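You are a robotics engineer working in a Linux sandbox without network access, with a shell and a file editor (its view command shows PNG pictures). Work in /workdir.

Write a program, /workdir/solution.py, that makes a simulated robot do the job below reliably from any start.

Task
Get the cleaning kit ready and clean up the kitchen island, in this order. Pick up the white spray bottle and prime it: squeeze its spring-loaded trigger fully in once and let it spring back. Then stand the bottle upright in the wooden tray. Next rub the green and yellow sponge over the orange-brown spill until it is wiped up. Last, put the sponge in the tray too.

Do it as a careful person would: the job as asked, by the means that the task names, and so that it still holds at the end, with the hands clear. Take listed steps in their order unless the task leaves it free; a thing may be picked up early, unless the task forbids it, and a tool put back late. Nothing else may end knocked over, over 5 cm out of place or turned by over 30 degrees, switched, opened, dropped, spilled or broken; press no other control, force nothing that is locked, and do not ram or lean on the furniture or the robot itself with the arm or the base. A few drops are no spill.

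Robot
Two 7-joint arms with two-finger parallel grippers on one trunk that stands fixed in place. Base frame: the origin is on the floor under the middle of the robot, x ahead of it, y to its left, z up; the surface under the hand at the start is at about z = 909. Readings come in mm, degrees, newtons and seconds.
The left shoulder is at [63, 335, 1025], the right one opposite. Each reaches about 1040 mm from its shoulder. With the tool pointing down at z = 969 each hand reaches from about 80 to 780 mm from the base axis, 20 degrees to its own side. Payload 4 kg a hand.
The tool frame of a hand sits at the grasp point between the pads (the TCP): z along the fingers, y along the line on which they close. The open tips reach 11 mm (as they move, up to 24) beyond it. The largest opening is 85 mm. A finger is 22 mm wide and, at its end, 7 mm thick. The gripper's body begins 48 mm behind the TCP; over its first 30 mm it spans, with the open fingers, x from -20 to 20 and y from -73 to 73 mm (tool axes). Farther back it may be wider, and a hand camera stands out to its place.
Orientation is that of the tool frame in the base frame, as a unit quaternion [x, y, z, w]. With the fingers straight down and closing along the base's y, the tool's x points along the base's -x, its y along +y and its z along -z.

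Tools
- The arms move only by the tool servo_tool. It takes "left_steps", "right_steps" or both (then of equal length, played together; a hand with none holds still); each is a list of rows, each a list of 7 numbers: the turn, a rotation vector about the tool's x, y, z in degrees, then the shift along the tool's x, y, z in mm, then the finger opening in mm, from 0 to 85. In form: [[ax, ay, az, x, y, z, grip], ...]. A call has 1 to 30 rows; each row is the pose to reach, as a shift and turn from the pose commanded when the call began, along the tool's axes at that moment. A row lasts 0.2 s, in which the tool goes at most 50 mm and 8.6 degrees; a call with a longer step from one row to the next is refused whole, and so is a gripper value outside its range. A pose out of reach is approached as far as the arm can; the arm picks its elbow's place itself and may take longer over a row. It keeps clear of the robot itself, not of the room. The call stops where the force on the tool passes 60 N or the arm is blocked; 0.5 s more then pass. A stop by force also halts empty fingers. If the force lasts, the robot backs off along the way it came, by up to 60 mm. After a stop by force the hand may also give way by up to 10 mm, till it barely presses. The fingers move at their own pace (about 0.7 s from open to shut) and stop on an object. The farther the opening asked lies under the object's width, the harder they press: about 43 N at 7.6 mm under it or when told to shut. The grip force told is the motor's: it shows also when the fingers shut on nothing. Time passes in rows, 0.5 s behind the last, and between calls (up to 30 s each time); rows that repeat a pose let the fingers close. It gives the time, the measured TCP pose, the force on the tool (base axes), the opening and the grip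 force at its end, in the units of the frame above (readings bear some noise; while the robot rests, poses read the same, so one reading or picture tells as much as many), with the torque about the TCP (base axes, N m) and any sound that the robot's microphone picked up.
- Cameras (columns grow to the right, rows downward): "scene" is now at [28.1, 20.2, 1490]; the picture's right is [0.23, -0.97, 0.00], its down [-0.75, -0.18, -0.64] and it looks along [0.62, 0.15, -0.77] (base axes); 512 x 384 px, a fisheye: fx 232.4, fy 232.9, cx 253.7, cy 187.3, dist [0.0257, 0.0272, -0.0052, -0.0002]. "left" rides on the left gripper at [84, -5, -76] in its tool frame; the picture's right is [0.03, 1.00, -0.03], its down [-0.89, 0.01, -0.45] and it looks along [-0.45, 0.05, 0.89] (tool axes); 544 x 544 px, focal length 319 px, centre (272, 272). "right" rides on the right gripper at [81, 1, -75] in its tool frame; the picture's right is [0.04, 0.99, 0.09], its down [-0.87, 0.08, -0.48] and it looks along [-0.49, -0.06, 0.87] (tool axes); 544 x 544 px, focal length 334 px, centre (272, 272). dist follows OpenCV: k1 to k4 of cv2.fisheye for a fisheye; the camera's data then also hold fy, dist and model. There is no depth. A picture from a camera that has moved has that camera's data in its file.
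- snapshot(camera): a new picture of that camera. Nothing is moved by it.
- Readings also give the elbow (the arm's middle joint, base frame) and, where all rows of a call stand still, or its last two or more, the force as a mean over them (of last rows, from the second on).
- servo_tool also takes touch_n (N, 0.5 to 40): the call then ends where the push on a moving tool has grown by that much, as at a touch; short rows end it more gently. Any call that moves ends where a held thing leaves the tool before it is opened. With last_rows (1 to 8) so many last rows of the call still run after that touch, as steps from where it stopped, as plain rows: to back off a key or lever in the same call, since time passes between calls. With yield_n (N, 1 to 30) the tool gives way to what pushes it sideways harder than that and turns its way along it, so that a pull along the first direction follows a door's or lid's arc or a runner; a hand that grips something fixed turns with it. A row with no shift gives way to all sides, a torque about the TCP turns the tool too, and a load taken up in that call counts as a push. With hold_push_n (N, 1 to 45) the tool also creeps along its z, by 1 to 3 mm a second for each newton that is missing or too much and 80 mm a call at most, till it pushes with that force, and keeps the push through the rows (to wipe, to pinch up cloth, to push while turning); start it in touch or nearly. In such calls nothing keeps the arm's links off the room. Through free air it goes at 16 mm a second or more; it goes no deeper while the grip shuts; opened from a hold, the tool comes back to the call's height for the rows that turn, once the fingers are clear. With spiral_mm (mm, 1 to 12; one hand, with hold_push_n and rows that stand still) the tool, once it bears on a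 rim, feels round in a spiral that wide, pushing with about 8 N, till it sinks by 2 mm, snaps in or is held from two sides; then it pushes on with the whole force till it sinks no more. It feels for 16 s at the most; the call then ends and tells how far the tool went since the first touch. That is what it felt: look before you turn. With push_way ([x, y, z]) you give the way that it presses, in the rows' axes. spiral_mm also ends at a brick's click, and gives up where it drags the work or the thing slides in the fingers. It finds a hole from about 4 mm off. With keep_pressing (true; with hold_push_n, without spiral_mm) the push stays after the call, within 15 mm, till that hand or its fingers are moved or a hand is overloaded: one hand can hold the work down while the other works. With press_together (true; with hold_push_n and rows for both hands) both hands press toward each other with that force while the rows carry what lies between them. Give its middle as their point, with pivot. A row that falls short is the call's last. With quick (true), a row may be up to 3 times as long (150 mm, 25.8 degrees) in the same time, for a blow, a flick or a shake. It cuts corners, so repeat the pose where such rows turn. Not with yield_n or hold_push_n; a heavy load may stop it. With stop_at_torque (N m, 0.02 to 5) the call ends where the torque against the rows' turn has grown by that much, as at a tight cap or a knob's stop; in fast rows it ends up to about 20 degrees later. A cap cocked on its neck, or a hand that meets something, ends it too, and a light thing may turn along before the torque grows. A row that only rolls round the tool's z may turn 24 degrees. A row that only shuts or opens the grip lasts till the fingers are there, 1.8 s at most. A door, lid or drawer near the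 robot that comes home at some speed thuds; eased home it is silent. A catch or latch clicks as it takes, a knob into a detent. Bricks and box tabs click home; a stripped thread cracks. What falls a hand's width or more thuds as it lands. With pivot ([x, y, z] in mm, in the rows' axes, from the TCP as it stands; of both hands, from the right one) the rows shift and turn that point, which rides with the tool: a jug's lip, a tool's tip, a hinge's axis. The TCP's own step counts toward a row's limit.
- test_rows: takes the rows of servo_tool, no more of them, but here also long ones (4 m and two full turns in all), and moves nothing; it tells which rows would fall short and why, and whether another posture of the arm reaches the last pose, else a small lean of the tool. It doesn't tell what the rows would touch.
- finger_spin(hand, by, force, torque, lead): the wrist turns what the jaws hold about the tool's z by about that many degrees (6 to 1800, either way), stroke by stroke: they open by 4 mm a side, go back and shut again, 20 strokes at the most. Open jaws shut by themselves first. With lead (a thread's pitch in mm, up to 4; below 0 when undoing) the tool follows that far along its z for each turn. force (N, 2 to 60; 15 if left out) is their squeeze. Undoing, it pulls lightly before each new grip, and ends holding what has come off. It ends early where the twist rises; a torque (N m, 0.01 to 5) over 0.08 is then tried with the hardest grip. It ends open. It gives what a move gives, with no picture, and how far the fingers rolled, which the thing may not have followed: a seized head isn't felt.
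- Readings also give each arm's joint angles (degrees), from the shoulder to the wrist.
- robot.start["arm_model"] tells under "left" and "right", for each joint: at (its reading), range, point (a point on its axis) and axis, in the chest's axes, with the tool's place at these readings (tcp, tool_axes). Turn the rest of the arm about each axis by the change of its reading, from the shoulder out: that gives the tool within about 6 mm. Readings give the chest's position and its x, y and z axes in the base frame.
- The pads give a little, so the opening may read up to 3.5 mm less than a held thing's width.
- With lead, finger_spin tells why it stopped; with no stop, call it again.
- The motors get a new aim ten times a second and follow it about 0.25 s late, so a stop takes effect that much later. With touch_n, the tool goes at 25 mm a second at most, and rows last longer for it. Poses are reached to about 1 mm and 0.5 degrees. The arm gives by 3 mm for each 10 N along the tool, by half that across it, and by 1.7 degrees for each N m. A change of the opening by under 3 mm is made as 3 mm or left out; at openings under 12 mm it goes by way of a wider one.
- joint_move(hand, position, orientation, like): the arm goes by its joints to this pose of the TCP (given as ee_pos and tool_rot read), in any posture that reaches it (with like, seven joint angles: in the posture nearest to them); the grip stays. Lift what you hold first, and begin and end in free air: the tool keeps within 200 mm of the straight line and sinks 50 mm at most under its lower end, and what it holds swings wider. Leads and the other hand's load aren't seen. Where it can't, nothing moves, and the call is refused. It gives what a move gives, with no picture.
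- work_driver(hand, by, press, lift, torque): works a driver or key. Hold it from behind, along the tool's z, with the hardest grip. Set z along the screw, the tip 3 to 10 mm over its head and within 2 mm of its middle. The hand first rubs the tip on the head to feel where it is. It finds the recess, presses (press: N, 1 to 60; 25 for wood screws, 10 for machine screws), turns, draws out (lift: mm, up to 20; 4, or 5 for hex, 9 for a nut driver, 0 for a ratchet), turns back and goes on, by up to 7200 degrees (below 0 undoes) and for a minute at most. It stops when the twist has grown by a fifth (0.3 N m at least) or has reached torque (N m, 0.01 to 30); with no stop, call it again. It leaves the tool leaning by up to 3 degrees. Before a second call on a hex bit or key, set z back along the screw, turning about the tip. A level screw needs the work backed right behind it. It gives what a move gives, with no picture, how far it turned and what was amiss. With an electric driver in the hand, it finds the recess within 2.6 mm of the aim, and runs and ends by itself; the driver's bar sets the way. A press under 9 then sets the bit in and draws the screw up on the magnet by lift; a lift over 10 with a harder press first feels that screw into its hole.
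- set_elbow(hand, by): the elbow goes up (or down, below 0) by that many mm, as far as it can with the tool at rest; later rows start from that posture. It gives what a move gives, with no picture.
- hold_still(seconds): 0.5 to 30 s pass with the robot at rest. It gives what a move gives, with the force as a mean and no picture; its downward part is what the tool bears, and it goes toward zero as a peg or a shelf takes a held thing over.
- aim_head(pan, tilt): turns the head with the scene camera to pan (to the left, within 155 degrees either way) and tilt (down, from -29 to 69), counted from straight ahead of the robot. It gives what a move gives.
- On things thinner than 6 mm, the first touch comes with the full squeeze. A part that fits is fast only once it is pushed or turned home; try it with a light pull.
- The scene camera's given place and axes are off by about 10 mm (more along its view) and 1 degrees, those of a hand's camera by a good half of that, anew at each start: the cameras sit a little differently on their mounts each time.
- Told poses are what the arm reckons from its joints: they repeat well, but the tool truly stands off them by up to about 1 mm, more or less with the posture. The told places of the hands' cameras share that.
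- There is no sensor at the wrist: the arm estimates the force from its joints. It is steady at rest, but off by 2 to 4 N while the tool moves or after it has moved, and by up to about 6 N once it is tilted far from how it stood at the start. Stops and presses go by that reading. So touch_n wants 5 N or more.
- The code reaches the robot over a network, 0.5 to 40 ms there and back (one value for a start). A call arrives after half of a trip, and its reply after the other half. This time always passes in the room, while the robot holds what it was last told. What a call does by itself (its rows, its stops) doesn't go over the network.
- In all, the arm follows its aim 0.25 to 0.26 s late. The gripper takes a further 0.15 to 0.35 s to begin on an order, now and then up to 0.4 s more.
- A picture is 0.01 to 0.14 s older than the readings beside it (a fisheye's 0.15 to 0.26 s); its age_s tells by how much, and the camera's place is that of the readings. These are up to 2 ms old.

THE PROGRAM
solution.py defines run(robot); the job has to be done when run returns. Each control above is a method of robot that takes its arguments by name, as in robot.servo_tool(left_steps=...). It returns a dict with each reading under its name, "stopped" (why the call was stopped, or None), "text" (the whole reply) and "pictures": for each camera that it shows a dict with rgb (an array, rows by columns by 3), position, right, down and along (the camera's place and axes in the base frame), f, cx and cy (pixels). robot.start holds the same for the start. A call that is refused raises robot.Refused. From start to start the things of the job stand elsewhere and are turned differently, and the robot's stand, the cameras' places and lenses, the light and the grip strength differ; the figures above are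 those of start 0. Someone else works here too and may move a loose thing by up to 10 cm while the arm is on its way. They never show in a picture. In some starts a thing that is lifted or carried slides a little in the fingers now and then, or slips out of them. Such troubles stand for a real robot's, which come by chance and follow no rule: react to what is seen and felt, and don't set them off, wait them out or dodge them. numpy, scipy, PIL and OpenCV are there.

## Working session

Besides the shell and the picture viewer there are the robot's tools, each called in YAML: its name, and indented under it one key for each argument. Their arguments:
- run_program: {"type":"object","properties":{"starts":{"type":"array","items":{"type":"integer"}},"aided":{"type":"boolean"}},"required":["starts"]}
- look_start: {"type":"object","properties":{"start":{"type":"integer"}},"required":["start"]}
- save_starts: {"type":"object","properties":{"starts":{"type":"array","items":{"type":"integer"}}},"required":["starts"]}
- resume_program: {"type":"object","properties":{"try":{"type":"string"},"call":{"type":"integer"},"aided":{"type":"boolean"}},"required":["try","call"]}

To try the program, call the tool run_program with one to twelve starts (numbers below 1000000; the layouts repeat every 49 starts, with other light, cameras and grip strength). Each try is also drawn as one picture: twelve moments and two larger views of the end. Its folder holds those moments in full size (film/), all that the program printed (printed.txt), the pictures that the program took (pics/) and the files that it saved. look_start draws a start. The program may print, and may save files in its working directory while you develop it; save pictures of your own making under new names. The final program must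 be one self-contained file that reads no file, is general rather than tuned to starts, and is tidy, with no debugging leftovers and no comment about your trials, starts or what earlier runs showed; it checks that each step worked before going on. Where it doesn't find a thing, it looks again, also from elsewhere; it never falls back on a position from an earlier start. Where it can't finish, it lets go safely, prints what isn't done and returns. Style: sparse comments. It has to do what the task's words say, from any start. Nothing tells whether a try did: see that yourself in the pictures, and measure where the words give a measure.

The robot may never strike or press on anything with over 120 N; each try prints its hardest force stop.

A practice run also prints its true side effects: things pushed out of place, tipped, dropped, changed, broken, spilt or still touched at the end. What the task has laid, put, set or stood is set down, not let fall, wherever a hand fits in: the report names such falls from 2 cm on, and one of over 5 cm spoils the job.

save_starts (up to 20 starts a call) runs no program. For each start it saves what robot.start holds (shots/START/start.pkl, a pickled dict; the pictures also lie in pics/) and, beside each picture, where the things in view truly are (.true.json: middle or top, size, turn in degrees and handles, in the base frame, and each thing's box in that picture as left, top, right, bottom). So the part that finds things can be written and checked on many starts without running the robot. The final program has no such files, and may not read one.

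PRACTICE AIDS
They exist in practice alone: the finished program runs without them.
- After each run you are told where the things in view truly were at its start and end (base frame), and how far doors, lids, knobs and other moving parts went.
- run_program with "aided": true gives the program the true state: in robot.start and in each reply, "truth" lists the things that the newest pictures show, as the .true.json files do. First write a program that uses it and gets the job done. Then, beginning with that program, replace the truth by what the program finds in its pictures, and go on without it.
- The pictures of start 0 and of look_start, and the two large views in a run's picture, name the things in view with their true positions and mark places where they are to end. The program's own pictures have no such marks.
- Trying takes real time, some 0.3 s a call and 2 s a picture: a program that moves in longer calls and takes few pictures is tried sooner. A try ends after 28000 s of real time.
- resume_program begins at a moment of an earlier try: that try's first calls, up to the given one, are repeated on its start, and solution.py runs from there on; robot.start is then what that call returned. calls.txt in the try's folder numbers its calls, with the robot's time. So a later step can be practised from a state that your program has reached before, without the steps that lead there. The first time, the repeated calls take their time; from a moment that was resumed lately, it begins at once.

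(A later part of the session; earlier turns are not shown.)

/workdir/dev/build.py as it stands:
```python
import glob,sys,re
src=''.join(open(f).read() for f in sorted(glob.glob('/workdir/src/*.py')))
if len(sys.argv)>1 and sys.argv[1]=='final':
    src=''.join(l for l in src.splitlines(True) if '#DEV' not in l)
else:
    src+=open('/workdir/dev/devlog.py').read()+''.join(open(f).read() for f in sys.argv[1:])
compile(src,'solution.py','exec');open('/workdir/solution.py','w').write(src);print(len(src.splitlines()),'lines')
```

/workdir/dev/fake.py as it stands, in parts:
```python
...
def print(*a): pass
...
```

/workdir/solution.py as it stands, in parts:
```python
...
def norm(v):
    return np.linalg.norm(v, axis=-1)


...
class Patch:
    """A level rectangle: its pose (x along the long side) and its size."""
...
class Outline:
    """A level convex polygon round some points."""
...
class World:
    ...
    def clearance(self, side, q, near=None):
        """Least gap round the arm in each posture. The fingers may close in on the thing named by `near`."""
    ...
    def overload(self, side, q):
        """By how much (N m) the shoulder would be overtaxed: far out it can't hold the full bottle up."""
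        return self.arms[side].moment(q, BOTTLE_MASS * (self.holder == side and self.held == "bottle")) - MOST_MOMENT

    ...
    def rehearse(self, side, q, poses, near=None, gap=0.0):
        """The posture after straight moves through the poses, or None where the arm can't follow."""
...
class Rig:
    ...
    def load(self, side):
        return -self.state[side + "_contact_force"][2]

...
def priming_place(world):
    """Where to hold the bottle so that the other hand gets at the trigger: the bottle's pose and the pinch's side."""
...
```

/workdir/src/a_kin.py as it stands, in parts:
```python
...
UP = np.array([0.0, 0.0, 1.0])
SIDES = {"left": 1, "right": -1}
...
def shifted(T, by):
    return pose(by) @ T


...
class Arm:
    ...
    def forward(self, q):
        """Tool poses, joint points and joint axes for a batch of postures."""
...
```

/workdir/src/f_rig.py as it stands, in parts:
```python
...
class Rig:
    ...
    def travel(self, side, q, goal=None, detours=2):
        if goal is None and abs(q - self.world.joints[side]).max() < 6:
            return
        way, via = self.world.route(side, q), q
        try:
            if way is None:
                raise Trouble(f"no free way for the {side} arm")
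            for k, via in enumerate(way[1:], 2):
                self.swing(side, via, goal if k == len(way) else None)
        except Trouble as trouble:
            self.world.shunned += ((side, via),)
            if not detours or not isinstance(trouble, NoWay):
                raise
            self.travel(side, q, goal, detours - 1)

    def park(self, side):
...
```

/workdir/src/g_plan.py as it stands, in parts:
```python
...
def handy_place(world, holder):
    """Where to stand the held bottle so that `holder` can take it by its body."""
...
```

```bash
cd /workdir; cat src/g_plan.py
```

```text
# ---------------------------------------------------------------- choosing grasps and places

CARRY_HEIGHT = 88.0


def backed(T, by, up=0.0):
    return shifted(T @ pose((0, 0, -by)), up * UP)


def tilt(T):
    return np.degrees(np.arccos(np.clip(T[2, 2], -1, 1)))


def placements(spots, yaws):
    T = np.tile(np.eye(4), (len(spots), len(yaws), 1, 1))
    T[..., :3, :3], T[..., :3, 3] = rot_z(np.asarray(yaws, float)), np.asarray(spots)[:, None]
    return T.reshape(-1, 4, 4)


def least(count, index, cost):
    best = np.full(count, np.inf)
    np.minimum.at(best, index, cost)
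    return best


def ranked(cost, limit):
    return [k for k in np.argsort(cost)[:limit] if np.isfinite(cost[k])]


@dataclass
class Grasp:
    """A way to take a thing; the poses are the tool's, in the thing's frame."""
    T: np.ndarray
    approach: list
    opening: float
    widths: tuple
    cost: float


def body_grasps():
    grasps = []
    for yaw, height, cost in ((180.0, 80, 0), (0.0, 62, 60)):
        for pitch in (14.0, 24.0):
            T = pose(rot_z(yaw) @ [-10, 0, height], hand_axes(yaw, pitch))
            grasps.append(Grasp(T, [backed(T, 115, 85), backed(T, 70)], 85, (48, 64), cost + 2 * pitch))
    return grasps


def neck_grasps(pitches=(4.0, 14.0)):
    """From any side on which the trigger isn't in a finger's way."""
    grasps = []
    for yaw in (0, *range(70, 291, 10)):
        for pitch in pitches:
            T = pose(rot_z(float(yaw)) @ [-8, 0, 189], hand_axes(float(yaw), pitch))
            grasps.append(Grasp(T, [backed(T, 125, 10), backed(T, 55 if yaw else 75, -3), backed(T, 0, -3)], 56,
                                (20, 40), 2 * pitch + 40 * (abs(yaw - 180) > 85)))
    return grasps


def trigger_pinch(yaw, x=-14.5):
    """One pad before the trigger, the other behind the collar and under the head's spur."""
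    return pose(rot_z(yaw) @ [-6, 0, 0] + [x, 0, 209], hand_axes(yaw, 0.0))


def sponge_grasps():
    grasps = []
    for yaw in (0.0, 180.0):
        for pitch in (90.0, 78.0, 66.0, 56.0, 46.0, 36.0, 27.0):
            axes = hand_axes(yaw, pitch)
            T = pose([0, 0, 10 + 8 * axes[2, 0]] - tip_reach(45) * axes[:, 2] + 10 * axes[:, 2] * [1, 1, 0], axes)
            grasps.append(Grasp(T, [backed(T, 60, 70), shifted(T, 38 * UP)], 85, (25, 66), (90 - pitch) ** 2 / 10))
    return grasps


def sponge_drags():
    """Shut fingers laid on the sponge's top, to draw it nearer."""
    drags = []
    for yaw, pitch in itertools.product(np.arange(0.0, 360, 20), (50.0, 35.0)):
        axes = hand_axes(yaw, pitch)
        T = pose(SPONGE[2] * UP + 11 * axes[:, 0] - tip_reach(20) * axes[:, 2], axes)
        drags.append(Grasp(T, [backed(T, 60, 70)], 20, None, 100 - 2 * pitch))
    return drags


def ways_to_take(world, name, grasps, sides=SIDES):
    """Yields side, grasp, the posture at the thing and the posture to begin from, easiest first."""
    thing, found = getattr(world, name), []
    for side in sides:
        alone = world.posed(OTHER[side], Rig.PARKED)
        q, index, strain = alone.options(side, [thing @ g.T for g in grasps], name, swivels=(0, 25, -20))
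        found += [(s + grasps[k].cost, side, grasps[k], posture) for posture, k, s in zip(q, index, strain)]
    for _, side, grasp, q in sorted(found, key=lambda item: item[0]):
        alone = world.posed(OTHER[side], Rig.PARKED)
        begin = alone.rehearse(side, q, [thing @ T for T in [grasp.T] + grasp.approach[::-1]], name)
        if begin is not None and alone.clearance(side, begin)[0] > 8:
            yield side, grasp, q, begin


def holding(world, name, side, grasp, q):
    return world.posed(OTHER[side], Rig.PARKED).posed(side, q, holder=side, held=name, grasp=grasp.T)


def aloft(world, T, height=CARRY_HEIGHT):
    return shifted(T, (world.level + height - apply(T, BOTTLE_HULL)[:, 2].min()) * UP)


def carry_path(world, goal):
    """Tool poses that lift the held bottle, take it over `goal` and stand it upright on the way."""
    tools = between(world.bottle @ world.grasp, goal @ world.grasp, 120, 20)
    bottles = [world.bottle] + [T @ inv(world.grasp) for T in tools]
    return [aloft(world, T) @ world.grasp for T in bottles]


def carried(world, goal):
    """The world once the held bottle hangs over `goal`, or None if the arm can't take it there."""
    side, path = world.holder, carry_path(world, goal)
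    q = world.rehearse(side, world.joints[side], [world.bottle @ world.grasp, path[0]], "bottle")
    q = q if q is None else world.rehearse(side, q, path)
    return None if q is None else world.posed(side, q, bottle=aloft(world, goal))


def withdrawal(T):
    return [backed(T, 75), backed(T, 115, 60)]


def first_to_stand_on(world, goals, cost):
    """The cheapest goal pose at which the holder can stand the bottle down and draw back."""
    side = world.holder
    _, index, strain = world.options(side, goals @ world.grasp, "bottle")
    spin = abs(wrap(heading((goals @ world.grasp)[:, :3, 1]) - heading((world.bottle @ world.grasp)[:3, 1])))
    cost = cost + least(len(goals), index, strain) + 0.3 * spin
    for _ in range(14):
        for k in ranked(cost, 1):
            after, tool = carried(world, goals[k]), goals[k] @ world.grasp
            path = after and [after.bottle @ world.grasp, tool] + withdrawal(tool)
            if after and after.rehearse(side, after.joints[side], path, "bottle") is not None:
                return goals[k], cost[k]
            cost[(norm(goals[:, :3, 3] - goals[k, :3, 3]) < 70) & (goals[:, :3, 0] @ goals[k, :3, 0] > 0.95)] = np.inf
    return None, np.inf


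def bottle_place_in_tray(world):
    """Well inside the walls, and leaving the part nearest to the wiping hand free for the sponge."""
    goals = placements(world.tray_spots(75), np.arange(0, 360, 15))
    foot = np.einsum("nij,pj->npi", goals[:, :3, :3], ring(*BODY[1], 12)) + goals[:, None, :3, 3]
    margin = -world.tray.outside(foot).max(1)
    spots = world.tray_spots(75)
    for_sponge = spots[norm(spots - world.arms["right"].shoulder * [1, 0.5, 1]).argmin()]
    apart = norm(goals[:, :3, 3] - for_sponge)
    fit = (margin > 36) & (apart > 110)
    cost = 3 * np.maximum(62 - margin, 0) + 1.2 * np.maximum(230 - apart, 0)
    return first_to_stand_on(world, goals[fit], cost[fit])[0]


def priming_place(world):
    """Where to hold the bottle so that the other hand gets at the trigger: the bottle's pose and the pinch's side."""
    holder, helper = world.holder, OTHER[world.holder]
    facing = np.arange(-15, 106, 15) * -SIDES[holder] - heading(world.grasp[:3, 2])
    goals = placements(world.bare_spots(60, "bottle") + CARRY_HEIGHT * UP, facing)
    pinch_yaw = float(np.round(heading(world.grasp[:3, 2]) / 180) * 180 + 90 * SIDES[holder])
    pinch = trigger_pinch(pinch_yaw)
    cost = 0.12 * norm(goals[:, :3, 3] - world.bottle[:3, 3]) + 0.05 * norm(goals[:, :3, 3] - world.tray.centre)
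    cost += 0.4 * abs(wrap(heading(goals[:, :3, 0]) - heading(world.bottle[:3, 0])))
    for side, tool in ((holder, world.grasp), (helper, pinch), (helper, backed(pinch, 120))):
        q, index = world.arms[side].postures(goals @ tool)
        cost += least(len(goals), index, world.strain(side, q))
    for k in ranked(cost, 90)[::3]:
        after = carried(world, goals[k])
        if after and pinch_posture(after, pinch_yaw, -2.0) is not None:
            return after, pinch_yaw
    return None, None


def pinch_posture(world, pinch_yaw, gap):
    helper, pinch = OTHER[world.holder], world.bottle @ trigger_pinch(pinch_yaw)
    postures, _, strain = world.options(helper, [pinch], "bottle", gap, swivels=(0, 25))
    for q in postures[np.argsort(strain)]:
        begin = world.rehearse(helper, q, [pinch, backed(pinch, 120, 15)], "bottle", gap)
        if begin is not None:
            return begin
    return None


def handy_place(world, holder):
    """Where to stand the held bottle so that `holder` can take it by its body."""
    grasp = body_grasps()[0]
    goals = placements(world.bare_spots(95, "bottle"), np.arange(0, 360, 15))
    off_line = abs(wrap(heading(-goals[:, :3, 0]) + 40 * SIDES[holder]))
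    cost = 0.3 * norm(goals[:, :2, 3] - (650, 0)) + 0.1 * norm(goals[:, :3, 3] - world.bottle[:3, 3]) + 0.8 * off_line
    goals, cost = goals[np.argsort(cost)[:1500]], np.sort(cost)[:1500]
    later = replace(world, holder=None, bottle=None).posed(OTHER[holder], Rig.PARKED)
    extra = 0
    for T in (grasp.T, grasp.approach[0]):
        _, index, strain = later.options(holder, goals @ T, gap=5)
        extra = extra + least(len(goals), index, strain)
    return first_to_stand_on(world, goals, cost + np.minimum(extra, 400))


def nearest_hand(world, point):
    return min(SIDES, key=lambda side: norm(point - world.arms[side].shoulder))


def tray_hand(world):
    return nearest_hand(world, world.tray.centre)


def righting(world):
    """Tool poses that raise a lying bottle about the edge of its foot, and the world after them."""
    side, T = world.holder, world.bottle
    foot = apply(T, ring(*BODY[0]))
    pivot, axis = foot[foot[:, 2].argmin()], unit(np.cross(T[:3, 2], UP)) * tilt(T)
    for spin in sorted(np.arange(-180.0, 181, 30), key=abs):
        bottles = [pose(pivot, rot_z(spin * s) @ turn(axis * s)) @ shifted(T, -pivot) for s in np.linspace(0, 1, 16)]
        path = [B @ world.grasp for B in bottles]
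        q = world.rehearse(side, world.joints[side], path, "bottle")
        if q is not None:
            return path[1:], world.posed(side, q, bottle=bottles[-1])
    return None, None


def hauling(world):
    """Tool poses that slide the held bottle nearer until the arm can lift it, and the world after them."""
    side, T = world.holder, world.bottle
    inward = unit((world.arms[side].shoulder - T[:3, 3]) * [1, 1, 0])
    for length, swerve in itertools.product(np.arange(20.0, 221, 20), (0.0, -35.0, 35.0)):
        goal = shifted(T, rot_z(swerve) @ inward * length + 3 * UP)
        foot = apply(goal, ring(*BODY[1]))
        if abs(world.tray.outside(foot) + 8).min() < 16 or world.ground(goal[:3, 3]) != world.ground(T[:3, 3]):
            continue
        if world.sponge is not None and Patch(world.sponge, SPONGE[:2]).outside(foot).min() < 8:
            continue
        q = world.rehearse(side, world.joints[side], [T @ world.grasp, goal @ world.grasp], "bottle")
        if q is not None and world.overload(side, q)[0] < -0.3:
            return [goal @ world.grasp], world.posed(side, q, bottle=goal)
    return None, None


def before_lifting(world):
    """What has to be done with the held bottle before it can be carried, if anything."""
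    if tilt(world.bottle) > 45:
        return righting
    return hauling if world.overload(world.holder, world.joints[world.holder])[0] > 0.3 else None


def ready_to_lift(world):
    while world and before_lifting(world):
        world = before_lifting(world)(world)[1]
    return world


def plan_bottle(world, primed):
    """A grasp that serves all the way to the tray, or else one to stand the bottle at a handier place."""
    direct = body_grasps() + (neck_grasps() if primed else [])
    for side, grasp, q, begin in itertools.islice(ways_to_take(world, "bottle", direct), 8 * (tilt(world.bottle) < 10)):
        after = ready_to_lift(holding(world, "bottle", side, grasp, q))
        after = after if primed or not after else priming_place(after)[0]
        if after and bottle_place_in_tray(after) is not None:
            return side, grasp, begin
    plans = []
    for side, grasp, q, begin in ways_to_take(world, "bottle", neck_grasps()):
        if any(side == p[1] and abs(begin - p[3]).max() < 25 for p in plans):
            continue
        taken = holding(world, "bottle", side, grasp, q)
        after = ready_to_lift(taken)
        cost = handy_place(after, tray_hand(world))[1] if after else np.inf
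        plans.append((cost + grasp.cost + taken.strain(side, q)[0] + 100 * (after is not taken), side, grasp, begin))
        if len(plans) >= (8 if min(p[0] for p in plans) < 500 else 20):
            break
    if not plans or not np.isfinite(min(p[0] for p in plans)):
        raise Trouble("no way to take the bottle")
    return min(plans, key=lambda p: p[0])[1:]


def wipe_strokes(sponge, stain):
    """Sponge poses that rub to and fro over the stained points, lane by lane."""
    local = apply(inv(sponge), stain)[:, :2]
    low, high = local.min(0), local.max(0)
    middle, half = (low + high) / 2, (high - low) / 2
    side = max(half[0] - 22, 8)
    lanes = np.linspace(-side, side, int(np.ceil(2 * side / 30)) + 1)
    stops = [(x, way * (half[1] + 18)) for x in lanes for way in (-1, 1, -1)]
    return [sponge @ pose((*(middle + stop), 0)) for stop in stops]


def wiping_pose(world):
    """The held sponge's pose on the spill, the posture over its first stroke, and the strain of it."""
    side = world.holder
    goals = placements([[*world.spill.mean(0)[:2], world.level]], np.arange(0, 360, 15))
    postures, index, strain = world.options(side, goals @ world.grasp, "sponge")
    for k in ranked(strain + 0.15 * abs(postures - world.joints[side]).max(1), 16):
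        strokes = wipe_strokes(goals[index[k]], world.spill)
        backwards = [goals[index[k]], shifted(strokes[-1], 70 * UP), *strokes[::-1], shifted(strokes[0], 70 * UP)]
        begin = world.rehearse(side, postures[k], [T @ world.grasp for T in backwards], "sponge")
        if begin is not None:
            return goals[index[k]], begin, strain[k]
    return None, None, np.inf


def first_to_lay_on(world, goals, cost):
    """The cheapest goal pose at which the holder can lay the sponge down, the posture over it, and the cost."""
    side = world.holder
    world = replace(world, openings={**world.openings, side: 78.0})
    postures, index, strain = world.options(side, goals @ world.grasp, "sponge", gap=3)
    cost = cost[index] + strain + 0.1 * abs(postures - world.joints[side]).max(1)
    if world.bottle is not None and len(postures):
        centres, radii = world.balls(side, postures)
        gap = (box_distance(apply(inv(world.bottle), centres), (-55, -29, 0), (55, 29, 270)) - radii).min(1)
        cost += 4 * np.maximum(50 - gap, 0)
    for k in ranked(cost, 30):
        tool = goals[index[k]] @ world.grasp
        begin = world.rehearse(side, postures[k], [tool, shifted(tool, 95 * UP)], "sponge")
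        if begin is not None:
            return goals[index[k]], begin, cost[k]
    return None, None, np.inf


def sponge_place_in_tray(world):
    goals = placements(world.tray_spots(60), heading(world.tray.T[:3, 0]) + np.arange(0, 360, 15))
    rim = np.einsum("nij,pj->npi", goals[:, :3, :3], box_corners((-45, 0, 45), (-32, 32), (0,))) + goals[:, None, :3, 3]
    margin = -world.tray.outside(rim).max(1)
    apart = box_distance(apply(inv(world.bottle), rim), *BOTTLE_BOXES[0]).min(1)
    fit = (margin > 29) & (apart > 25)
    return first_to_lay_on(world, goals[fit], (4 * np.maximum(55 - margin, 0) + np.maximum(70 - apart, 0))[fit])


def sponge_relay(world, side):
    """A place on the worktop from which `side` can take the sponge with ease."""
    goals = placements(world.bare_spots(85, "sponge"), np.arange(0, 360, 20))
    later = replace(world, holder=None, sponge=None).posed(OTHER[side], Rig.PARKED)
    cost = np.full(len(goals), np.inf)
    for flip in (0.0, 180.0):
        total = 0
        for grasp in sponge_grasps()[1:4:2]:
            _, index, strain = later.options(side, goals @ pose(rotation=rot_z(flip)) @ grasp.T, gap=3)
            total = total + least(len(goals), index, strain) / 2
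        cost = np.minimum(cost, total)
    fit = np.isfinite(cost)
    return first_to_lay_on(world, goals[fit], (cost + 0.1 * norm(goals[:, :3, 3] - world.sponge[:3, 3]))[fit])


def drag_shift(world, side):
    """A shift of the sponge over the open worktop, toward that arm."""
    at, spots = world.sponge[:3, 3], world.bare_spots(70, "sponge")
    shifts = (spots - at) * [1, 1, 0]
    room = world.tray.outside(at + np.linspace(0, shifts, 8))
    clear = (room.min(0) > np.clip(room[0] - 3, 25, 65)) & (norm(shifts) < 200)
    cost = norm(spots - world.arms[side].shoulder) + 3 * abs(norm(shifts) - 130)
    return shifts[clear][cost[clear].argmin()] if clear.any() else None


def plan_sponge(world, wiped):
    """The grasp that does most of what is left without laying the sponge down in between."""
    plans = []
    for side, grasp, q, begin in ways_to_take(world, "sponge", sponge_grasps()):
        if any(side == p[1] and grasp.cost == p[2].cost for p in plans):
            continue
        after = holding(world, "sponge", side, grasp, q)
        cost = grasp.cost + world.strain(side, q)[0] + min(sponge_place_in_tray(after)[2], 2000 if wiped else 500)
        plans.append((cost + (0 if wiped else min(wiping_pose(after)[2], 1200)), side, grasp, begin))
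    if plans:
        return min(plans, key=lambda p: p[0])[1:]
    for side, drag, _, begin in ways_to_take(world, "sponge", sponge_drags()):
        if drag_shift(world, side) is not None:
            return side, drag, begin
    raise Trouble("no way to take the sponge")


def is_free(world, T):
    """Whether the held thing would rest flat and clear of the others there."""
    foot = apply(T, box_corners((-53, 0, 53), (-30, 0, 30), (0,)))
    other = world.sponge if world.held == "bottle" else world.bottle
    return (world.worktop.outside(foot).max() < -20 and abs(world.tray.outside(foot) + 8).min() > 20
            and (other is None or Patch(other, (106, 60)).outside(foot).min() > 15))


def resting_place(world):
    """The nearest free place for the held thing; for the sponge also the posture over it, if that is elsewhere."""
    T = getattr(world, world.held)
    under = pose([*T[:2, 3], world.ground(T[:3, 3])], rot_z(heading(T[:3, 0])))
    if tilt(T) > 45 and world.held == "bottle":
        return aloft(world, T, under[2, 3] - world.level), None
    if is_free(world, under) and world.held == "bottle":
        return under, None
    goals = placements(world.bare_spots(75, world.held), heading(T[:3, 0]) + np.arange(-90, 91, 30))
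    cost = norm(goals[:, :3, 3] - T[:3, 3])
    if world.held == "sponge":
        goal, begin, _ = first_to_lay_on(world, goals, cost)
    else:
        goal, begin = first_to_stand_on(world, goals, cost)[0], None
    if goal is None and world.worktop.outside(T[:3, 3]) > -60:
        raise Trouble(f"no safe place for the {world.held}")
    return under if goal is None else goal, begin
```

```bash
cd /workdir; ls dev; grep -n "def dev_trouble" -A14 dev/*.py | head -40; python3 dev/build.py
```

```text
ba.pkl
ba.py
ba6.pkl
build.py
bv.pkl
cal6.pkl
col.py
common.py
devlog.py
ed.py
exp_events.py
exp_low.py
exp_ref.py
exp_sag.py
exp_up.py
exp_wipe.py
fake.py
final_v1.py
final_v2.py
fing0.py
fing1.py
jumps.py
layouts.pkl
lg.sh
m.png
m0.png
m12.png
m2.png
mk_layouts.py
mont.py
probe2.py
probe3.py
probe_lib.py
rect.py
rect2.py
show.py
spill_025.png
spill_026.png
spillsheet.py
src_v1
src_v2
src_v3
sum.py
t1.py
t2.py
t3.py
t4.py
t5.py
t6.py
t7.py
t_b.py
t_b2.py
t_cal.py
t_cal2.py
t_cal3.py
t_f.py
t_m.py
t_top.py
t_trig.py
tab.py
tr.sh
vw.py
dev/devlog.py:53:def dev_trouble(job, trouble):
dev/devlog.py-54-    dev_log('TROUBLE', trouble)
dev/devlog.py-55-    if not isinstance(trouble, Trouble):
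dev/devlog.py-56-        import traceback; print(traceback.format_exc())
dev/devlog.py-57-    if 'truth' in job.robot.start:
dev/devlog.py-58-        job.snap('scene'); dev_load(job)
dev/devlog.py-59-        dev_log('truth', [(k, t['centre'], t.get('yaw'), t.get('tilt')) for k, t in _DEV['truth'].items() if k in ('spray bottle', 'sponge')])
dev/devlog.py-60-def dev_begin(job):
dev/devlog.py-61-    work = job.work
dev/devlog.py-62-    def wrapped():
dev/devlog.py-63-        try: work()
dev/devlog.py-64-        finally: dev_log('END', job.primed, job.bottle_stowed, job.wiped, job.sponge_stowed, job.finished); dev_end()
dev/devlog.py-65-    job.work = wrapped
--
dev/fake.py:5:def dev_trouble(j,t):
dev/fake.py-6-    LOG.append('TROUBLE '+str(t)); j.troubles.append(str(t) if isinstance(t,Trouble) else traceback.format_exc())
dev/fake.py-7-dev_call=dev_view=dev_bottle=dev_world=dev_load=lambda *a:None
dev/fake.py-8-LAY=pickle.load(open('/workdir/dev/layouts.pkl','rb'))
dev/fake.py-9-for _l in LAY.values():
dev/fake.py-10-    if isinstance(_l['worktop'],tuple): _l['worktop']=Outline(Patch(*_l['worktop']).grid(20)).corners
dev/fake.py-11-_print=print
dev/fake.py-12-def print(*a): pass
dev/fake.py-13-class Stub:
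dev/fake.py-14-    class Refused(Exception): pass
dev/fake.py-15-    def __init__(s,k): s.start=pickle.load(open(f'/workdir/shots/{k}/start.pkl','rb'))
dev/fake.py-16-def valid(w):
dev/fake.py-17-    b,s,sp=w.bottle[:3,3],w.sponge[:3,3],w.spill.mean(0)
dev/fake.py-18-    d=lambda a,c:norm((a-c)[:2])
dev/fake.py-19-    far=lambda p:min(d(p,a.shoulder) for a in ARMS.values())
2104 lines
```

run_program:
  starts: [221,201,223]
  aided: true

```text
start 221: the program ran to its end; ended at 237 s after 116 calls; force stops 0; side effects: none; picture: runs/027_start221/film.png
truly, at the start (base frame, mm): spray bottle middle [808.0, 72.0, 1036.0], turned 102.0 degrees; serving tray top [665.0, 433.0, 910.0], turned -89.0 degrees; sponge middle [474.0, 30.0, 917.0]; wooden tray middle [665.0, 433.0, 925.0], turned -89.0 degrees
truly, at the end (base frame, mm): spray bottle middle [665.0, 523.0, 1045.0], turned 150.0 degrees; serving tray top [665.0, 433.0, 910.0], turned -89.0 degrees; sponge middle [679.0, 343.0, 926.0]
truly, parts that move: far island unit drawer slides from 0 (shut) to 475 (open) mm: 0 at the start, 0 to 0 on the way, 0 at the end; middle island unit drawer slides from 0 (shut) to 475 (open) mm: 0 at the start, 0 to 0 on the way, 0 at the end; spray bottle trigger turns from 0 (shut) to 20 (open) degrees: -0 at the start, -0 to 20 on the way, -0 at the end; near island unit drawer slides from 0 (shut) to 475 (open) mm: 0 at the start, 0 to 0 on the way, 0 at the end
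Setback: no place to stand the bottle
All done.

start 201: the program ran to its end; ended at 222 s after 104 calls; force stops 0; side effects: none; picture: runs/027_start201/film.png
truly, at the start (base frame, mm): spray bottle middle [454.0, -867.0, 1041.0], turned 85.0 degrees; serving tray top [923.0, -544.0, 916.0], turned -122.0 degrees; sponge middle [459.0, -492.0, 923.0]
truly, at the end (base frame, mm): spray bottle middle [948.0, -449.0, 1051.0], turned 178.0 degrees; spray bottle trigger middle [984.0, -450.0, 1141.0], turned to -0.0 degrees (shut 0.0, open 20.0); serving tray top [923.0, -544.0, 916.0], turned -122.0 degrees; sponge middle [864.0, -610.0, 932.0]
truly, parts that move: middle island unit drawer slides from 0 (shut) to 475 (open) mm: 0 at the start, 0 to 0 on the way, 0 at the end; far island unit drawer slides from 0 (shut) to 475 (open) mm: 0 at the start, 0 to 0 on the way, 0 at the end; spray bottle trigger turns from 0 (shut) to 20 (open) degrees: -0 at the start, -0 to 20 on the way, -0 at the end; near island unit drawer slides from 0 (shut) to 475 (open) mm: 0 at the start, 0 to 0 on the way, 0 at the end
All done.

start 223: the program ran to its end; ended at 204 s after 98 calls; force stops 0; side effects: none; picture: runs/027_start223/film.png
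truly, at the start (base frame, mm): spray bottle middle [589.0, 14.0, 1042.0], turned 56.0 degrees; spray bottle trigger middle [568.0, -17.0, 1132.0], turned to -0.0 degrees (shut 0.0, open 20.0); serving tray top [499.0, 415.0, 916.0], turned 177.0 degrees; sponge middle [438.0, 62.0, 923.0]; wooden tray middle [499.0, 415.0, 931.0], turned 177.0 degrees
truly, at the end (base frame, mm): spray bottle middle [594.0, 370.0, 1050.0], turned 48.0 degrees; spray bottle trigger middle [570.0, 343.0, 1141.0], turned to -0.0 degrees (shut 0.0, open 20.0); serving tray top [499.0, 415.0, 916.0], turned 177.0 degrees; sponge middle [395.0, 385.0, 932.0]
truly, parts that move: spray bottle trigger turns from 0 (shut) to 20 (open) degrees: -0 at the start, -0 to 20 on the way, -0 at the end; far island unit drawer slides from 0 (shut) to 475 (open) mm: 0 at the start, 0 to 0 on the way, 0 at the end; middle island unit drawer slides from 0 (shut) to 475 (open) mm: 0 at the start, 0 to 0 on the way, 0 at the end; near island unit drawer slides from 0 (shut) to 475 (open) mm: 0 at the start, 0 to 0 on the way, 0 at the end
All done.
```

```bash
cd /workdir; cp dev/final_v2.py solution.py; cat dev/devlog.py | head -52; ls runs/027_start221; grep -n -B14 -A14 "TROUBLE" runs/027_start221/log* | cut -c1-260
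```

```text
import pickle, time, os
_DEV = dict(log=None, truth={}, views=[], n=0, t=0)
def _fmt(a):
    if isinstance(a, np.ndarray): return '[' + ' '.join(f'{x:.1f}' for x in a.ravel()) + ']'
    if isinstance(a, float): return f'{a:.2f}'
    return str(a)
def dev_log(*a):
    if _DEV['log'] is None: _DEV['log'] = open('log.txt', 'w')
    print(f"{_DEV['n']:3d} {_DEV['t']:5.0f}", *map(_fmt, a), file=_DEV['log'], flush=True)
def dev_call(job, control, args, reply):
    _DEV['n'] += 1; _DEV['t'] = reply.get('t', _DEV['t'])
    _DEV['truth'].update({t['name']: dict(t, n=_DEV['n']) for t in reply.get('truth') or [] if control == 'snapshot'})
    if control in ('servo_tool', 'joint_move'):
        h = args.get('hand') or ('left' if 'left_steps' in args else 'right')
        extra = [l for l in reply['text'].split('\n') if not l.startswith(('t:', 'left_', 'right_', 'chest', 'head pan')) and 'joints allow' not in l]
        if control == 'servo_tool' and h + '_q' in _DEV:
            q, T0 = _DEV[h + '_q'], _DEV[h + '_T']
            goals = [T0 @ pose(r[3:6], turn(r[:3])) for r in args[h + '_steps']]
            for g in through([T0] + goals, 35, 7): q = job.world.arms[h].follow(q, g, 2)[0]
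            if not reply['stopped'] and abs(q[0] - job.world.joints[h]).max() > 8: extra.append('PRED ' + str([int(x) for x in q[0]]))
        if control == 'joint_move' and abs(np.array(args['like']) - job.world.joints[h]).max() > 12: extra.append('LIKE ' + str([int(x) for x in args['like']]))
        _DEV[h + '_q'], _DEV[h + '_T'] = job.world.joints[h], job.tool(h)
        dev_log('  .', control[:5], h[0], np.array(reply[h + '_ee_pos']), 'q', [int(x) for x in reply[h + '_joint angles']], 'w', reply[h + '_grip_width'], reply[h + '_gripper_force'], 'F', np.array(reply[h + '_contact_force']), {k: v for k, v in args.items() if k in ('touch_n', 'hold_push_n')} or '', *(['!!', *extra] if extra else []), reply['stopped'] or '')
def dev_view(job, camera, view):
    w = job.world
    _DEV['views'].append(dict(n=_DEV['n'], cam=camera, picture=job.state['pictures'][camera], corr=job.correction.get(camera, np.eye(4)), tool=view.tool, opening=view.opening, open=np.packbits(view.open > .5), white=job.white.get(camera), truth=dict(_DEV['truth']),
        world=dict(joints=dict(w.joints), openings=dict(w.openings), level=w.level, worktop=w.worktop and w.worktop.corners, tray=w.tray and (w.tray.T, w.tray.size), bottle=w.bottle, sponge=w.sponge, spill=w.spill, holder=w.holder, held=w.held, grasp=w.grasp)))
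def dev_bottle(job, tag, view, T, fit):
    b = _DEV['truth'].get('spray bottle'); e = ''
    if b: e = np.r_[apply(T, [-2.5, 0, 134.8]) - b['centre'], wrap(heading(T[:3, 0]) - b.get('yaw', 0)), tilt(T) - b.get('tilt', 0), _DEV['n'] - b['n']]
    _DEV['views'][-1]['fit'] = T
    dev_log('bottle', tag, T[:3, 3], float(heading(T[:3, 0])), float(tilt(T)), 'fit', float(fit), 'err', e)
def dev_world(job, tag):
    w = job.world; o = []
    for n, T, tn, key in (('B', w.bottle, 'spray bottle', 'centre'), ('S', w.sponge, 'sponge', 'centre'), ('T', w.tray and w.tray.T, 'serving tray', 'top')):
        t = _DEV['truth'].get(tn)
        o += [n, None if T is None else np.r_[T[:2, 3], heading(T[:3, 0])]] + (['e', T[:2, 3] - t[key][:2]] if t and T is not None else [])
    dev_log(tag, *o, w.tray and w.tray.size, 'spill', None if w.spill is None or not len(w.spill) else w.spill.mean(0)[:2], 'level', float(w.level))
def dev_end():
    for v in _DEV['views']:
        v['picture'] = dict(v['picture'], rgb=cv2.imencode('.png', v['picture']['rgb'])[1])
    pickle.dump(_DEV['views'], open('views.pkl', 'wb'))

def dev_load(job):
    w = job.world
    if not w.holder: return
    t = _DEV['truth'].get('spray bottle' if w.held == 'bottle' else 'sponge')
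    if t and t['n'] == _DEV['n']:
        T = getattr(w, w.held); e = np.array(t['centre']) - apply(T, [-2.5, 0, 134.8] if w.held == 'bottle' else [0, 0, 15.5])
        dev_log('load true-assumed', e, 'yaw', float(wrap(t.get('yaw', 0) - heading(T[:3, 0]), 180)), 'tilt', t.get('tilt'), 'SLID' if norm(e) > 7 else '')
calls.txt
film
film.png
log.txt
pics
printed.txt
solution.py
views.pkl
30- 31    68 refused [-51.9 12.5 0.6 67.7 32.0 22.4 -24.1] [-33.6 35.1 0.9 55.4 65.8 -30.0 -50.2]
31- 31    68 refused [-51.9 12.5 0.6 67.7 32.0 22.4 -24.1] [-37.5 30.2 0.9 58.1 58.6 -18.8 -44.6]
32- 32    69   . joint l [507.5 915.9 1458.0] q [-47, 16, 2, 65, 35, 13, -26] w 85.20 0.20 F [-1.7 -3.3 1.2]  
33- 32    69 refused [-47.6 16.4 2.3 65.3 35.4 13.8 -26.6] [-37.5 30.2 0.9 58.1 58.6 -18.8 -44.6]
34- 33    72   . joint l [789.5 569.3 1538.6] q [-30, 28, 1, 53, 69, -37, -52] w 85.20 0.10 F [-0.3 -4.4 0.0]  
35- 34    75   . joint l [781.3 193.6 1094.3] q [-12, 60, 3, 41, 101, -88, -78] w 85.20 0.00 F [1.6 -0.5 1.2]  
36- 35    75 bottle approach [805.6 75.7 900.2] 102.20 0.03 fit 0.78 err [-1.9 1.2 -1.0 0.2 0.0 0.0]
37- 36    78   . servo l [789.5 151.7 996.3] q [-8, 66, 3, 46, 99, -83, -68] w 85.20 0.20 F [2.0 -0.2 3.1]  
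38- 37    78 bottle approach [805.6 75.9 902.0] 100.97 0.07 fit 0.70 err [-2.1 1.4 0.8 -1.0 0.1 0.0]
39- 38    80   . servo l [803.9 86.0 982.6] q [-3, 70, 2, 40, 98, -80, -71] w 85.20 0.00 F [0.2 1.3 0.0]  
40- 39    82   . servo l [804.0 86.3 982.7] q [-3, 70, 2, 40, 98, -80, -71] w 56.40 44.20 F [-0.3 1.2 0.1]  
41- 39    82 STEP handle_bottle
42- 40    83   . servo l [765.8 99.5 983.0] q [-5, 63, 0, 54, 99, -79, -63] w 56.40 44.00 F [3.6 -1.7 -6.8]  
43- 40    83 STEP handle_bottle
44: 40    83 TROUBLE no place to stand the bottle
45- 41    83 load true-assumed [2.2 -1.3 -1.1] yaw 1.13 tilt 0 
46- 41    83 truth [('spray bottle', [770.0, 85.0, 1036.0], 102.0, 0), ('sponge', [474.0, 30.0, 917.0], None, None)]
47- 41    83 STEP recover
48- 42    84   . servo l [766.4 98.6 984.1] q [-5, 63, 0, 54, 99, -79, -63] w 56.40 43.80 F [3.5 -1.8 -7.9]  
49- 42    84 STEP handle_bottle
50- 43    86   . servo l [765.1 98.9 1071.1] q [-5, 57, 1, 51, 100, -81, -72] w 56.40 44.10 F [1.6 -1.9 -8.6]  
51- 44    88   . servo l [759.3 117.5 1069.8] q [-4, 44, 0, 80, 87, -62, -58] w 56.40 43.80 F [3.0 -3.4 -8.5]  
52- 45    91   . joint r [602.0 -591.8 1251.8] q [-24, 3, 1, 92, 0, 25, 0] w 84.80 0.00 F [-1.5 -3.1 -0.7]  
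53- 46    95   . joint r [662.6 32.8 1212.4] q [29, 21, -3, 108, -3, -39, 3] w 84.80 0.10 F [-1.0 -4.2 -1.7]  
54- 47    95 bottle refit [767.9 108.1 988.0] 121.93 0.46 fit 0.94 err [1.4 0.6 -0.2 -0.1 0.5 0.0]
55- 48    97   . servo r [727.6 66.5 1198.2] q [27, 31, -2, 96, 2, -37, 0] w 84.80 0.10 F [-1.7 -3.4 -0.9]  
56- 49    97 bottle refit [766.9 107.5 987.7] 121.93 0.37 fit 0.88 err [0.8 0.1 -0.5 -0.1 0.4 0.0]
57- 50   100   . servo r [768.2 93.0 1195.7] q [28, 36, -2, 85, 2, -32, 0] w 84.80 0.10 F [-1.9 -3.0 -1.7]  
58- 51   100 bottle refit [763.3 107.0 987.1] 121.54 0.80 fit 0.83 err [-0.8 -0.1 -1.1 -0.5 0.8 0.0]
```

```bash
cd /workdir; cat > /tmp/q.py <<'E'
import pickle, numpy as np, sys
sys.path.insert(0,'/workdir')
from solution import *
st=pickle.load(open('shots/25/start.pkl','rb'))
arms={s:Arm(s,st['arm_model'][s],np.array(st['chest position'])) for s in SIDES}
V=pickle.load(open('runs/027_start221/views.pkl','rb'))
v=[x for x in V if x['n']==37][-1]; w=v['world']
v2=[x for x in V if x['n']==41][-1]; w2=v2['world']
W=World(arms,w2['joints'],w2['openings'],w2['level'],Outline(w2['worktop']),Patch(*w2['tray']),w2['bottle'],w2['sponge'],w2['spill'],w2['holder'],w2['held'],w2['grasp'])
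q=W.joints['left']; print(q, W.overload('left',q))
T=W.bottle@W.grasp
print(T[:3,3], arms['left'].forward(q)[0][0,:3,3])
for dz in (0,30,60,88):
    qq=W.rehearse('left',q,[T,shifted(T,(dz+.01)*UP)],'bottle'); print(dz,qq.round(1),W.overload('left',qq),W.clearance('left',qq))
print(priming_place(W)[1])
E
python3 /tmp/q.py; grep -n "def moment" -A14 src/a_kin.py; sed -n 18,200p dev/fake.py
```

```text
[ -5.4  63.8   0.7  54.8  99.9 -79.3 -63.3] [-1.4221558]
[765.8  99.5 983. ] [765.28472472  98.91403324 983.10088414]
0 [ -5.4  63.9   0.7  54.6  99.9 -79.3 -63.3] [-1.402203] [2.62787481]
30 [ -5.4  61.6   0.9  53.9 100.3 -80.  -66.4] [-1.54659147] [32.6271504]
60 [ -5.3  59.5   1.1  52.6 100.7 -80.7 -69.7] [-1.68548201] [62.62681648]
88 [ -5.2  57.8   1.4  50.9 101.1 -81.5 -73. ] [-1.80634035] [83.40470152]
270.0
164:    def moment(self, q, load):
165-        """Roughly what the shoulder bears (N m) with that many kg in the hand."""
166-        T, points, axes = self.forward(q)
167-        lumps = np.stack([points[:, 3], points[:, 5], T[:, :3, 3]], 1) - points[:, 1, None]
168-        return 0.00981 * abs(np.cross(np.array([2.0, 2.0, 1.05 + load]) @ lumps, axes[:, 1])[:, 2])
169-
170-    def slack(self, q):
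171-        return np.minimum(q - self.low, self.high - q).min(-1)
    d=lambda a,c:norm((a-c)[:2])
    far=lambda p:min(d(p,a.shoulder) for a in ARMS.values())
    return (far(b)<1000 and far(s)<820 and far(w.tray.centre)<(890 if w.tray.centre[1]<0 else 860) and w.worktop.outside(w.tray.rim()).max()<5 and w.worktop.outside(b)<-70 and w.worktop.outside(s)<-60 and w.worktop.outside(sp)<-70 and w.tray.outside(b)>65 and w.tray.outside(s)>65
      and w.tray.outside(sp)>150 and d(b,s)>120 and d(b,sp)>120 and d(s,sp)>110)
def layout(seed,amp):
    rng=np.random.default_rng(seed);k=sorted(LAY)[seed%len(LAY)];l=LAY[k]
    for n in range(3000):
        a=amp*(1-n/3000)
        G=pose([700,0,0])@pose([*rng.uniform(-40,40,2)*a,0],rot_z(rng.uniform(-6,6)*a))@pose([-700,0,0])
        j=lambda r=100:rot_z(rng.uniform(0,360))@[rng.uniform(0,r)*a,0,0]
        sp=lambda:pose(rotation=rot_z(rng.uniform(0,360)*(amp>0)))
        z=l['level'];fl=lambda T:pose([*T[:2,3],z],T[:3,:3])
        w=World(ARMS,{},{},z,Outline(apply(G,np.c_[l['worktop'],np.zeros(len(l['worktop']))])),Patch(fl(shifted(G@l['tray'][0]@sp(),j())),l['tray'][1]),
            fl(shifted(G@l['bottle']@sp(),j())),fl(shifted(G@l['sponge']@sp(),j())),apply(G,l['spill'])+j(60))
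        if not amp or valid(w): break
    return k,w,rng
class Fake(Job):
    def __init__(s,seed,amp=1,event=None):
        k,s.true,s.rng=layout(seed,amp);s.k=k;s.event=event
        super().__init__(Stub(k));s.troubles=[];s.n=0;s.worst=(99,'');s.gone=False;s.grasps=0
        s.true.joints=s.world.joints;s.true.openings=s.world.openings
        if event=='lying':
            t=s.true
            for _ in range(300):
                T=lying_guesses(t.bottle[:3,3])[s.rng.integers(60)];T=shifted(T,159*T[:3,2]);H=apply(T,BOTTLE_HULL)
                if t.tray.outside(H).min()>5 and Patch(t.sponge,SPONGE[:2]).outside(H).min()>15 and t.worktop.outside(H).max()<0: t.bottle=T;break
    def note(s,side,qs,near,tag):
        c=s.true.clearance(side,qs,near).min()
        if c<s.worst[0]: s.worst=(int(c),f'{tag}@{s.n}')
    def call(s,control,**a):
        s.n+=1;t=s.true;r=dict(stopped=None,text='')
        if control=='joint_move':
            side=a['hand'];q=ARMS[side].follow(np.array(a['like']),pose(a['position'],Rotation.from_quat(a['orientation']).as_matrix()))[0][0]
            s.note(side,np.linspace(t.joints[side],q,20),None,'joint')
        elif control=='servo_tool':
            side='left' if 'left_steps' in a else 'right';T0=s.tool(side);q=t.joints[side];qs=[]
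            for row in a[side+'_steps']:
                q2,ok=ARMS[side].follow(q,T0@pose(row[3:6],turn(row[:3])))
                if ok[0] and ARMS[side].slack(q2)[0]>0: q=q2[0]
                qs.append(q)
                if 'touch_n' in a and t.holder:
                    B=ARMS[side].forward(q)[0][0]@inv(t.grasp)
                    if apply(B,BOTTLE_HULL if t.held=='bottle' else SPONGE_HULL)[:,2].min()<=t.ground(B[:3,3]): r['stopped']='touch';break
            s.note(side,np.array(qs),s.world.held,'servo')
            g=row[6];T=ARMS[side].forward(q)[0][0];w,f=g,0
            if 'hold_push_n' in a and t.holder: s.gone=True
            elif 'hold_push_n' in a: t.sponge=shifted(t.sponge,(T-T0)[:3,3]*[1,1,0])
            if t.holder==side: setattr(t,t.held,T@inv(t.grasp))
            for name in ('bottle','sponge'):
                p=apply(inv(getattr(t,name)),T[:3,3])
                if name=='bottle' and norm(p[:2])<30 and 0<p[2]<230 or name=='sponge' and norm(p-[0,0,25])<40 and g!=20:
                    width=42 if name=='sponge' else 56.4 if p[2]<130 else 53 if t.holder==OTHER[side] else 30.3
                    if g<width:
                        w,f=width,30
                        if t.holder is None: t.holder,t.held,t.grasp=side,name,inv(getattr(t,name))@T;s.grasps+=1
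                        elif t.holder!=side: r['text']='click'
            if t.holder==side:
                w,f=(t.openings[side],30) if g<t.openings[side] and f==0 else (w,f)
                setattr(t,t.held,T@inv(t.grasp))
                if not f: t.holder=None
            r[side+'_grip_width'],r[side+'_gripper_force']=w,f
        else: return r
        T=ARMS[side].forward(q)[0][0]
        r.update({side+'_joint angles':q,side+'_ee_pos':T[:3,3],side+'_tool_rot':Rotation.from_matrix(T[:3,:3]).as_quat()})
        LOG.append(f'{s.n} {control} {side} {T[:3,3]} {q.round()}')
        return s.take_in(r)
    def snap(s,c): return None
    def calibrate(s,side): s.correction[side]=np.eye(4)
    def spot_missing(s,v):
        for n in ('worktop','tray','bottle','sponge','spill','level'):
            if getattr(s.world,n) is None or n=='level': setattr(s.world,n,getattr(s.true,n))
    def bottle_in(s,v): return s.true.bottle,.9
    def sponge_in(s,v): return s.true.sponge
    def study_tray(s):
        s.survey('tray');s.look_at([tray_hand(s.world)],s.world.tray.centre,520,(65,55,45),raised=12.);s.tray_watch=1
    def tray_has_moved(s): return False
    def stain_near(s,sides,area):
        s.look_at(sides,np.r_[area.mean(0)[:2],s.world.level],350,(70,60,80,50),27. if s.world.holder else 12.)
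        return s.true.spill[:0] if s.gone else s.true.spill
    def reach_for(s,name,*a):
        if s.event==name:
            s.event=None;old=getattr(s.true,name)
            for _ in range(100):
                setattr(s.true,name,shifted(old,rot_z(s.rng.uniform(0,360))@[s.rng.uniform(40,100),0,0]))
                if valid(s.true) or name=='sponge' and s.true.tray.outside(s.true.sponge[:3,3])>65 and s.true.worktop.outside(s.true.sponge[:3,3])<-50: break
        super().reach_for(name,*a)
def trial(seed,amp=1,event=None):
    LOG.clear();j=Fake(seed,amp,event);g=globals()
    g['refine_bottle']=g['search_bottle']=lambda *a,**k:(j.true.bottle,.9);g['trigger_angle']=lambda *a:0;g['sponge_agreement']=lambda *a:0
    t0=time.process_time();j.work();j.cpu=time.process_time()-t0
    return j
if __name__=='__main__' and len(sys.argv)>2:
    ev=sys.argv[4] if len(sys.argv)>4 else None;R=[]
    for seed in range(int(sys.argv[1]),int(sys.argv[2])):
        j=trial(seed,float(sys.argv[3]),ev);R.append((j.finished,j.grasps,j.cpu))
        tr=[t for t in j.troubles if 'has moved' not in t]
        if not j.finished or tr or j.worst[0]<-8 or j.grasps>4: _print(seed,j.k,'OK' if j.finished else 'FAIL',j.grasps,j.worst,{t:tr.count(t) for t in tr},flush=True)
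        if int(sys.argv[2])-int(sys.argv[1])==1: open('/tmp/fake.log','w').write('\n'.join(LOG));t=j.true;_print('B',t.bottle[:3,3],heading(t.bottle[:3,0]).round(),'S',t.sponge[:3,3],heading(t.sponge[:3,0]).round(),'T',t.tray.centre,heading(t.tray.T[:3,0]).round(),'sp',t.spill.mean(0))
    _print('done',len(R),np.mean(R,0)*[100,1,1])
```

```bash
cd /workdir; grep -n "refused\|plan " runs/027_start221/log.txt | head -8 | cut -c1-200; cat >> /tmp/q.py <<'E'
W.shunned=(('left',np.array([-12.,60,3,41,101,-88,-78])),)
print('with the approach posture shunned:',priming_place(W)[1], handy_place(W,'left')[1])
E
python3 /tmp/q.py | tail -2
python3 - <<'E'
import cv2,numpy as np
d='runs/025_start201/pics/'
a=[cv2.imread(d+n) for n in ('060_left.png','088_left.png')]
cv2.imwrite('/workdir/dev/m.png',np.hstack(a))
E
```

```text
26: 28    56 plan left [10.0 -0.0 80.0] [-1.0 0.0 -0.2] [-13.1 60.2 1.4 41.6 102.7 -88.2 -78.3]
30: 31    68 refused [-51.9 12.5 0.6 67.7 32.0 22.4 -24.1] [-33.6 35.1 0.9 55.4 65.8 -30.0 -50.2]
31: 31    68 refused [-51.9 12.5 0.6 67.7 32.0 22.4 -24.1] [-37.5 30.2 0.9 58.1 58.6 -18.8 -44.6]
33: 32    69 refused [-47.6 16.4 2.3 65.3 35.4 13.8 -26.6] [-37.5 30.2 0.9 58.1 58.6 -18.8 -44.6]
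87: 76   154 plan left [6.5 -0.0 32.4] [-0.6 0.0 -0.8] [18.7 12.1 5.9 101.7 -38.6 56.2 82.6]
270.0
with the approach posture shunned: None inf
```

View /workdir/dev/m.png

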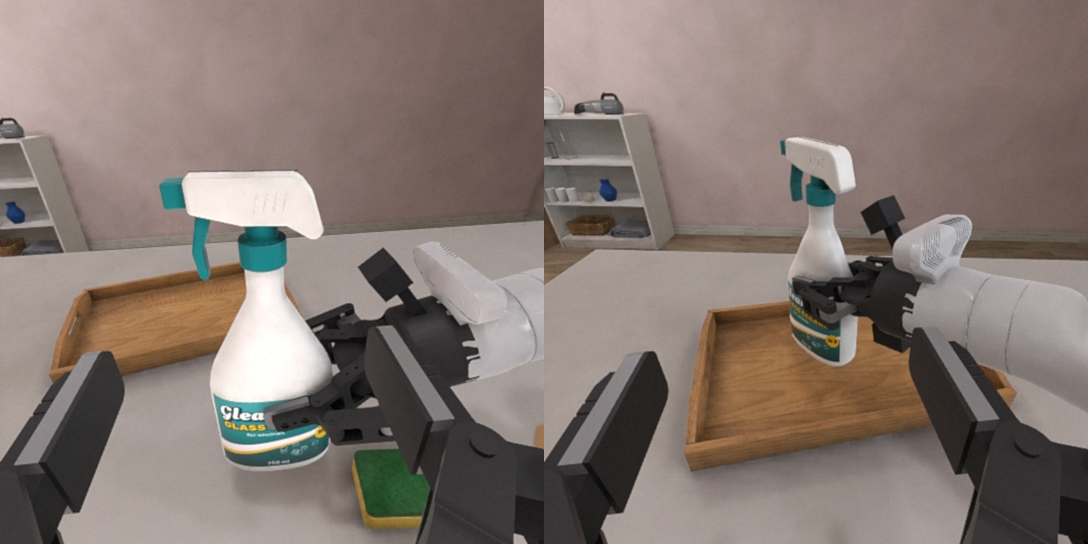

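```bash
cd /workdir; python3 - <<'E'
p='src/f_rig.py'
s=open(p).read()
old="""            self.travel(side, q, goal, detours - 1)
"""
new=old+"""            self.world.shunned = tuple(entry for entry in self.world.shunned if norm(entry[1] - q) > 1)
"""
assert s.count(old)==1
open(p,'w').write(s.replace(old,new))
E
python3 dev/build.py final; cp solution.py dev/final_v3.py; head -5 dev/fake.py | cut -c1-200; nproc; (timeout 500 python3 dev/fake.py 0 12 1 | tail -3)
```

```text
2018 lines
exec(open('/workdir/dev/vw.py').read())
import traceback
LOG=[]
def dev_log(*a): LOG.append(' '.join(str(x) for x in a))
def dev_trouble(j,t):
2
done 12 [100.    2.6   5. ]
```

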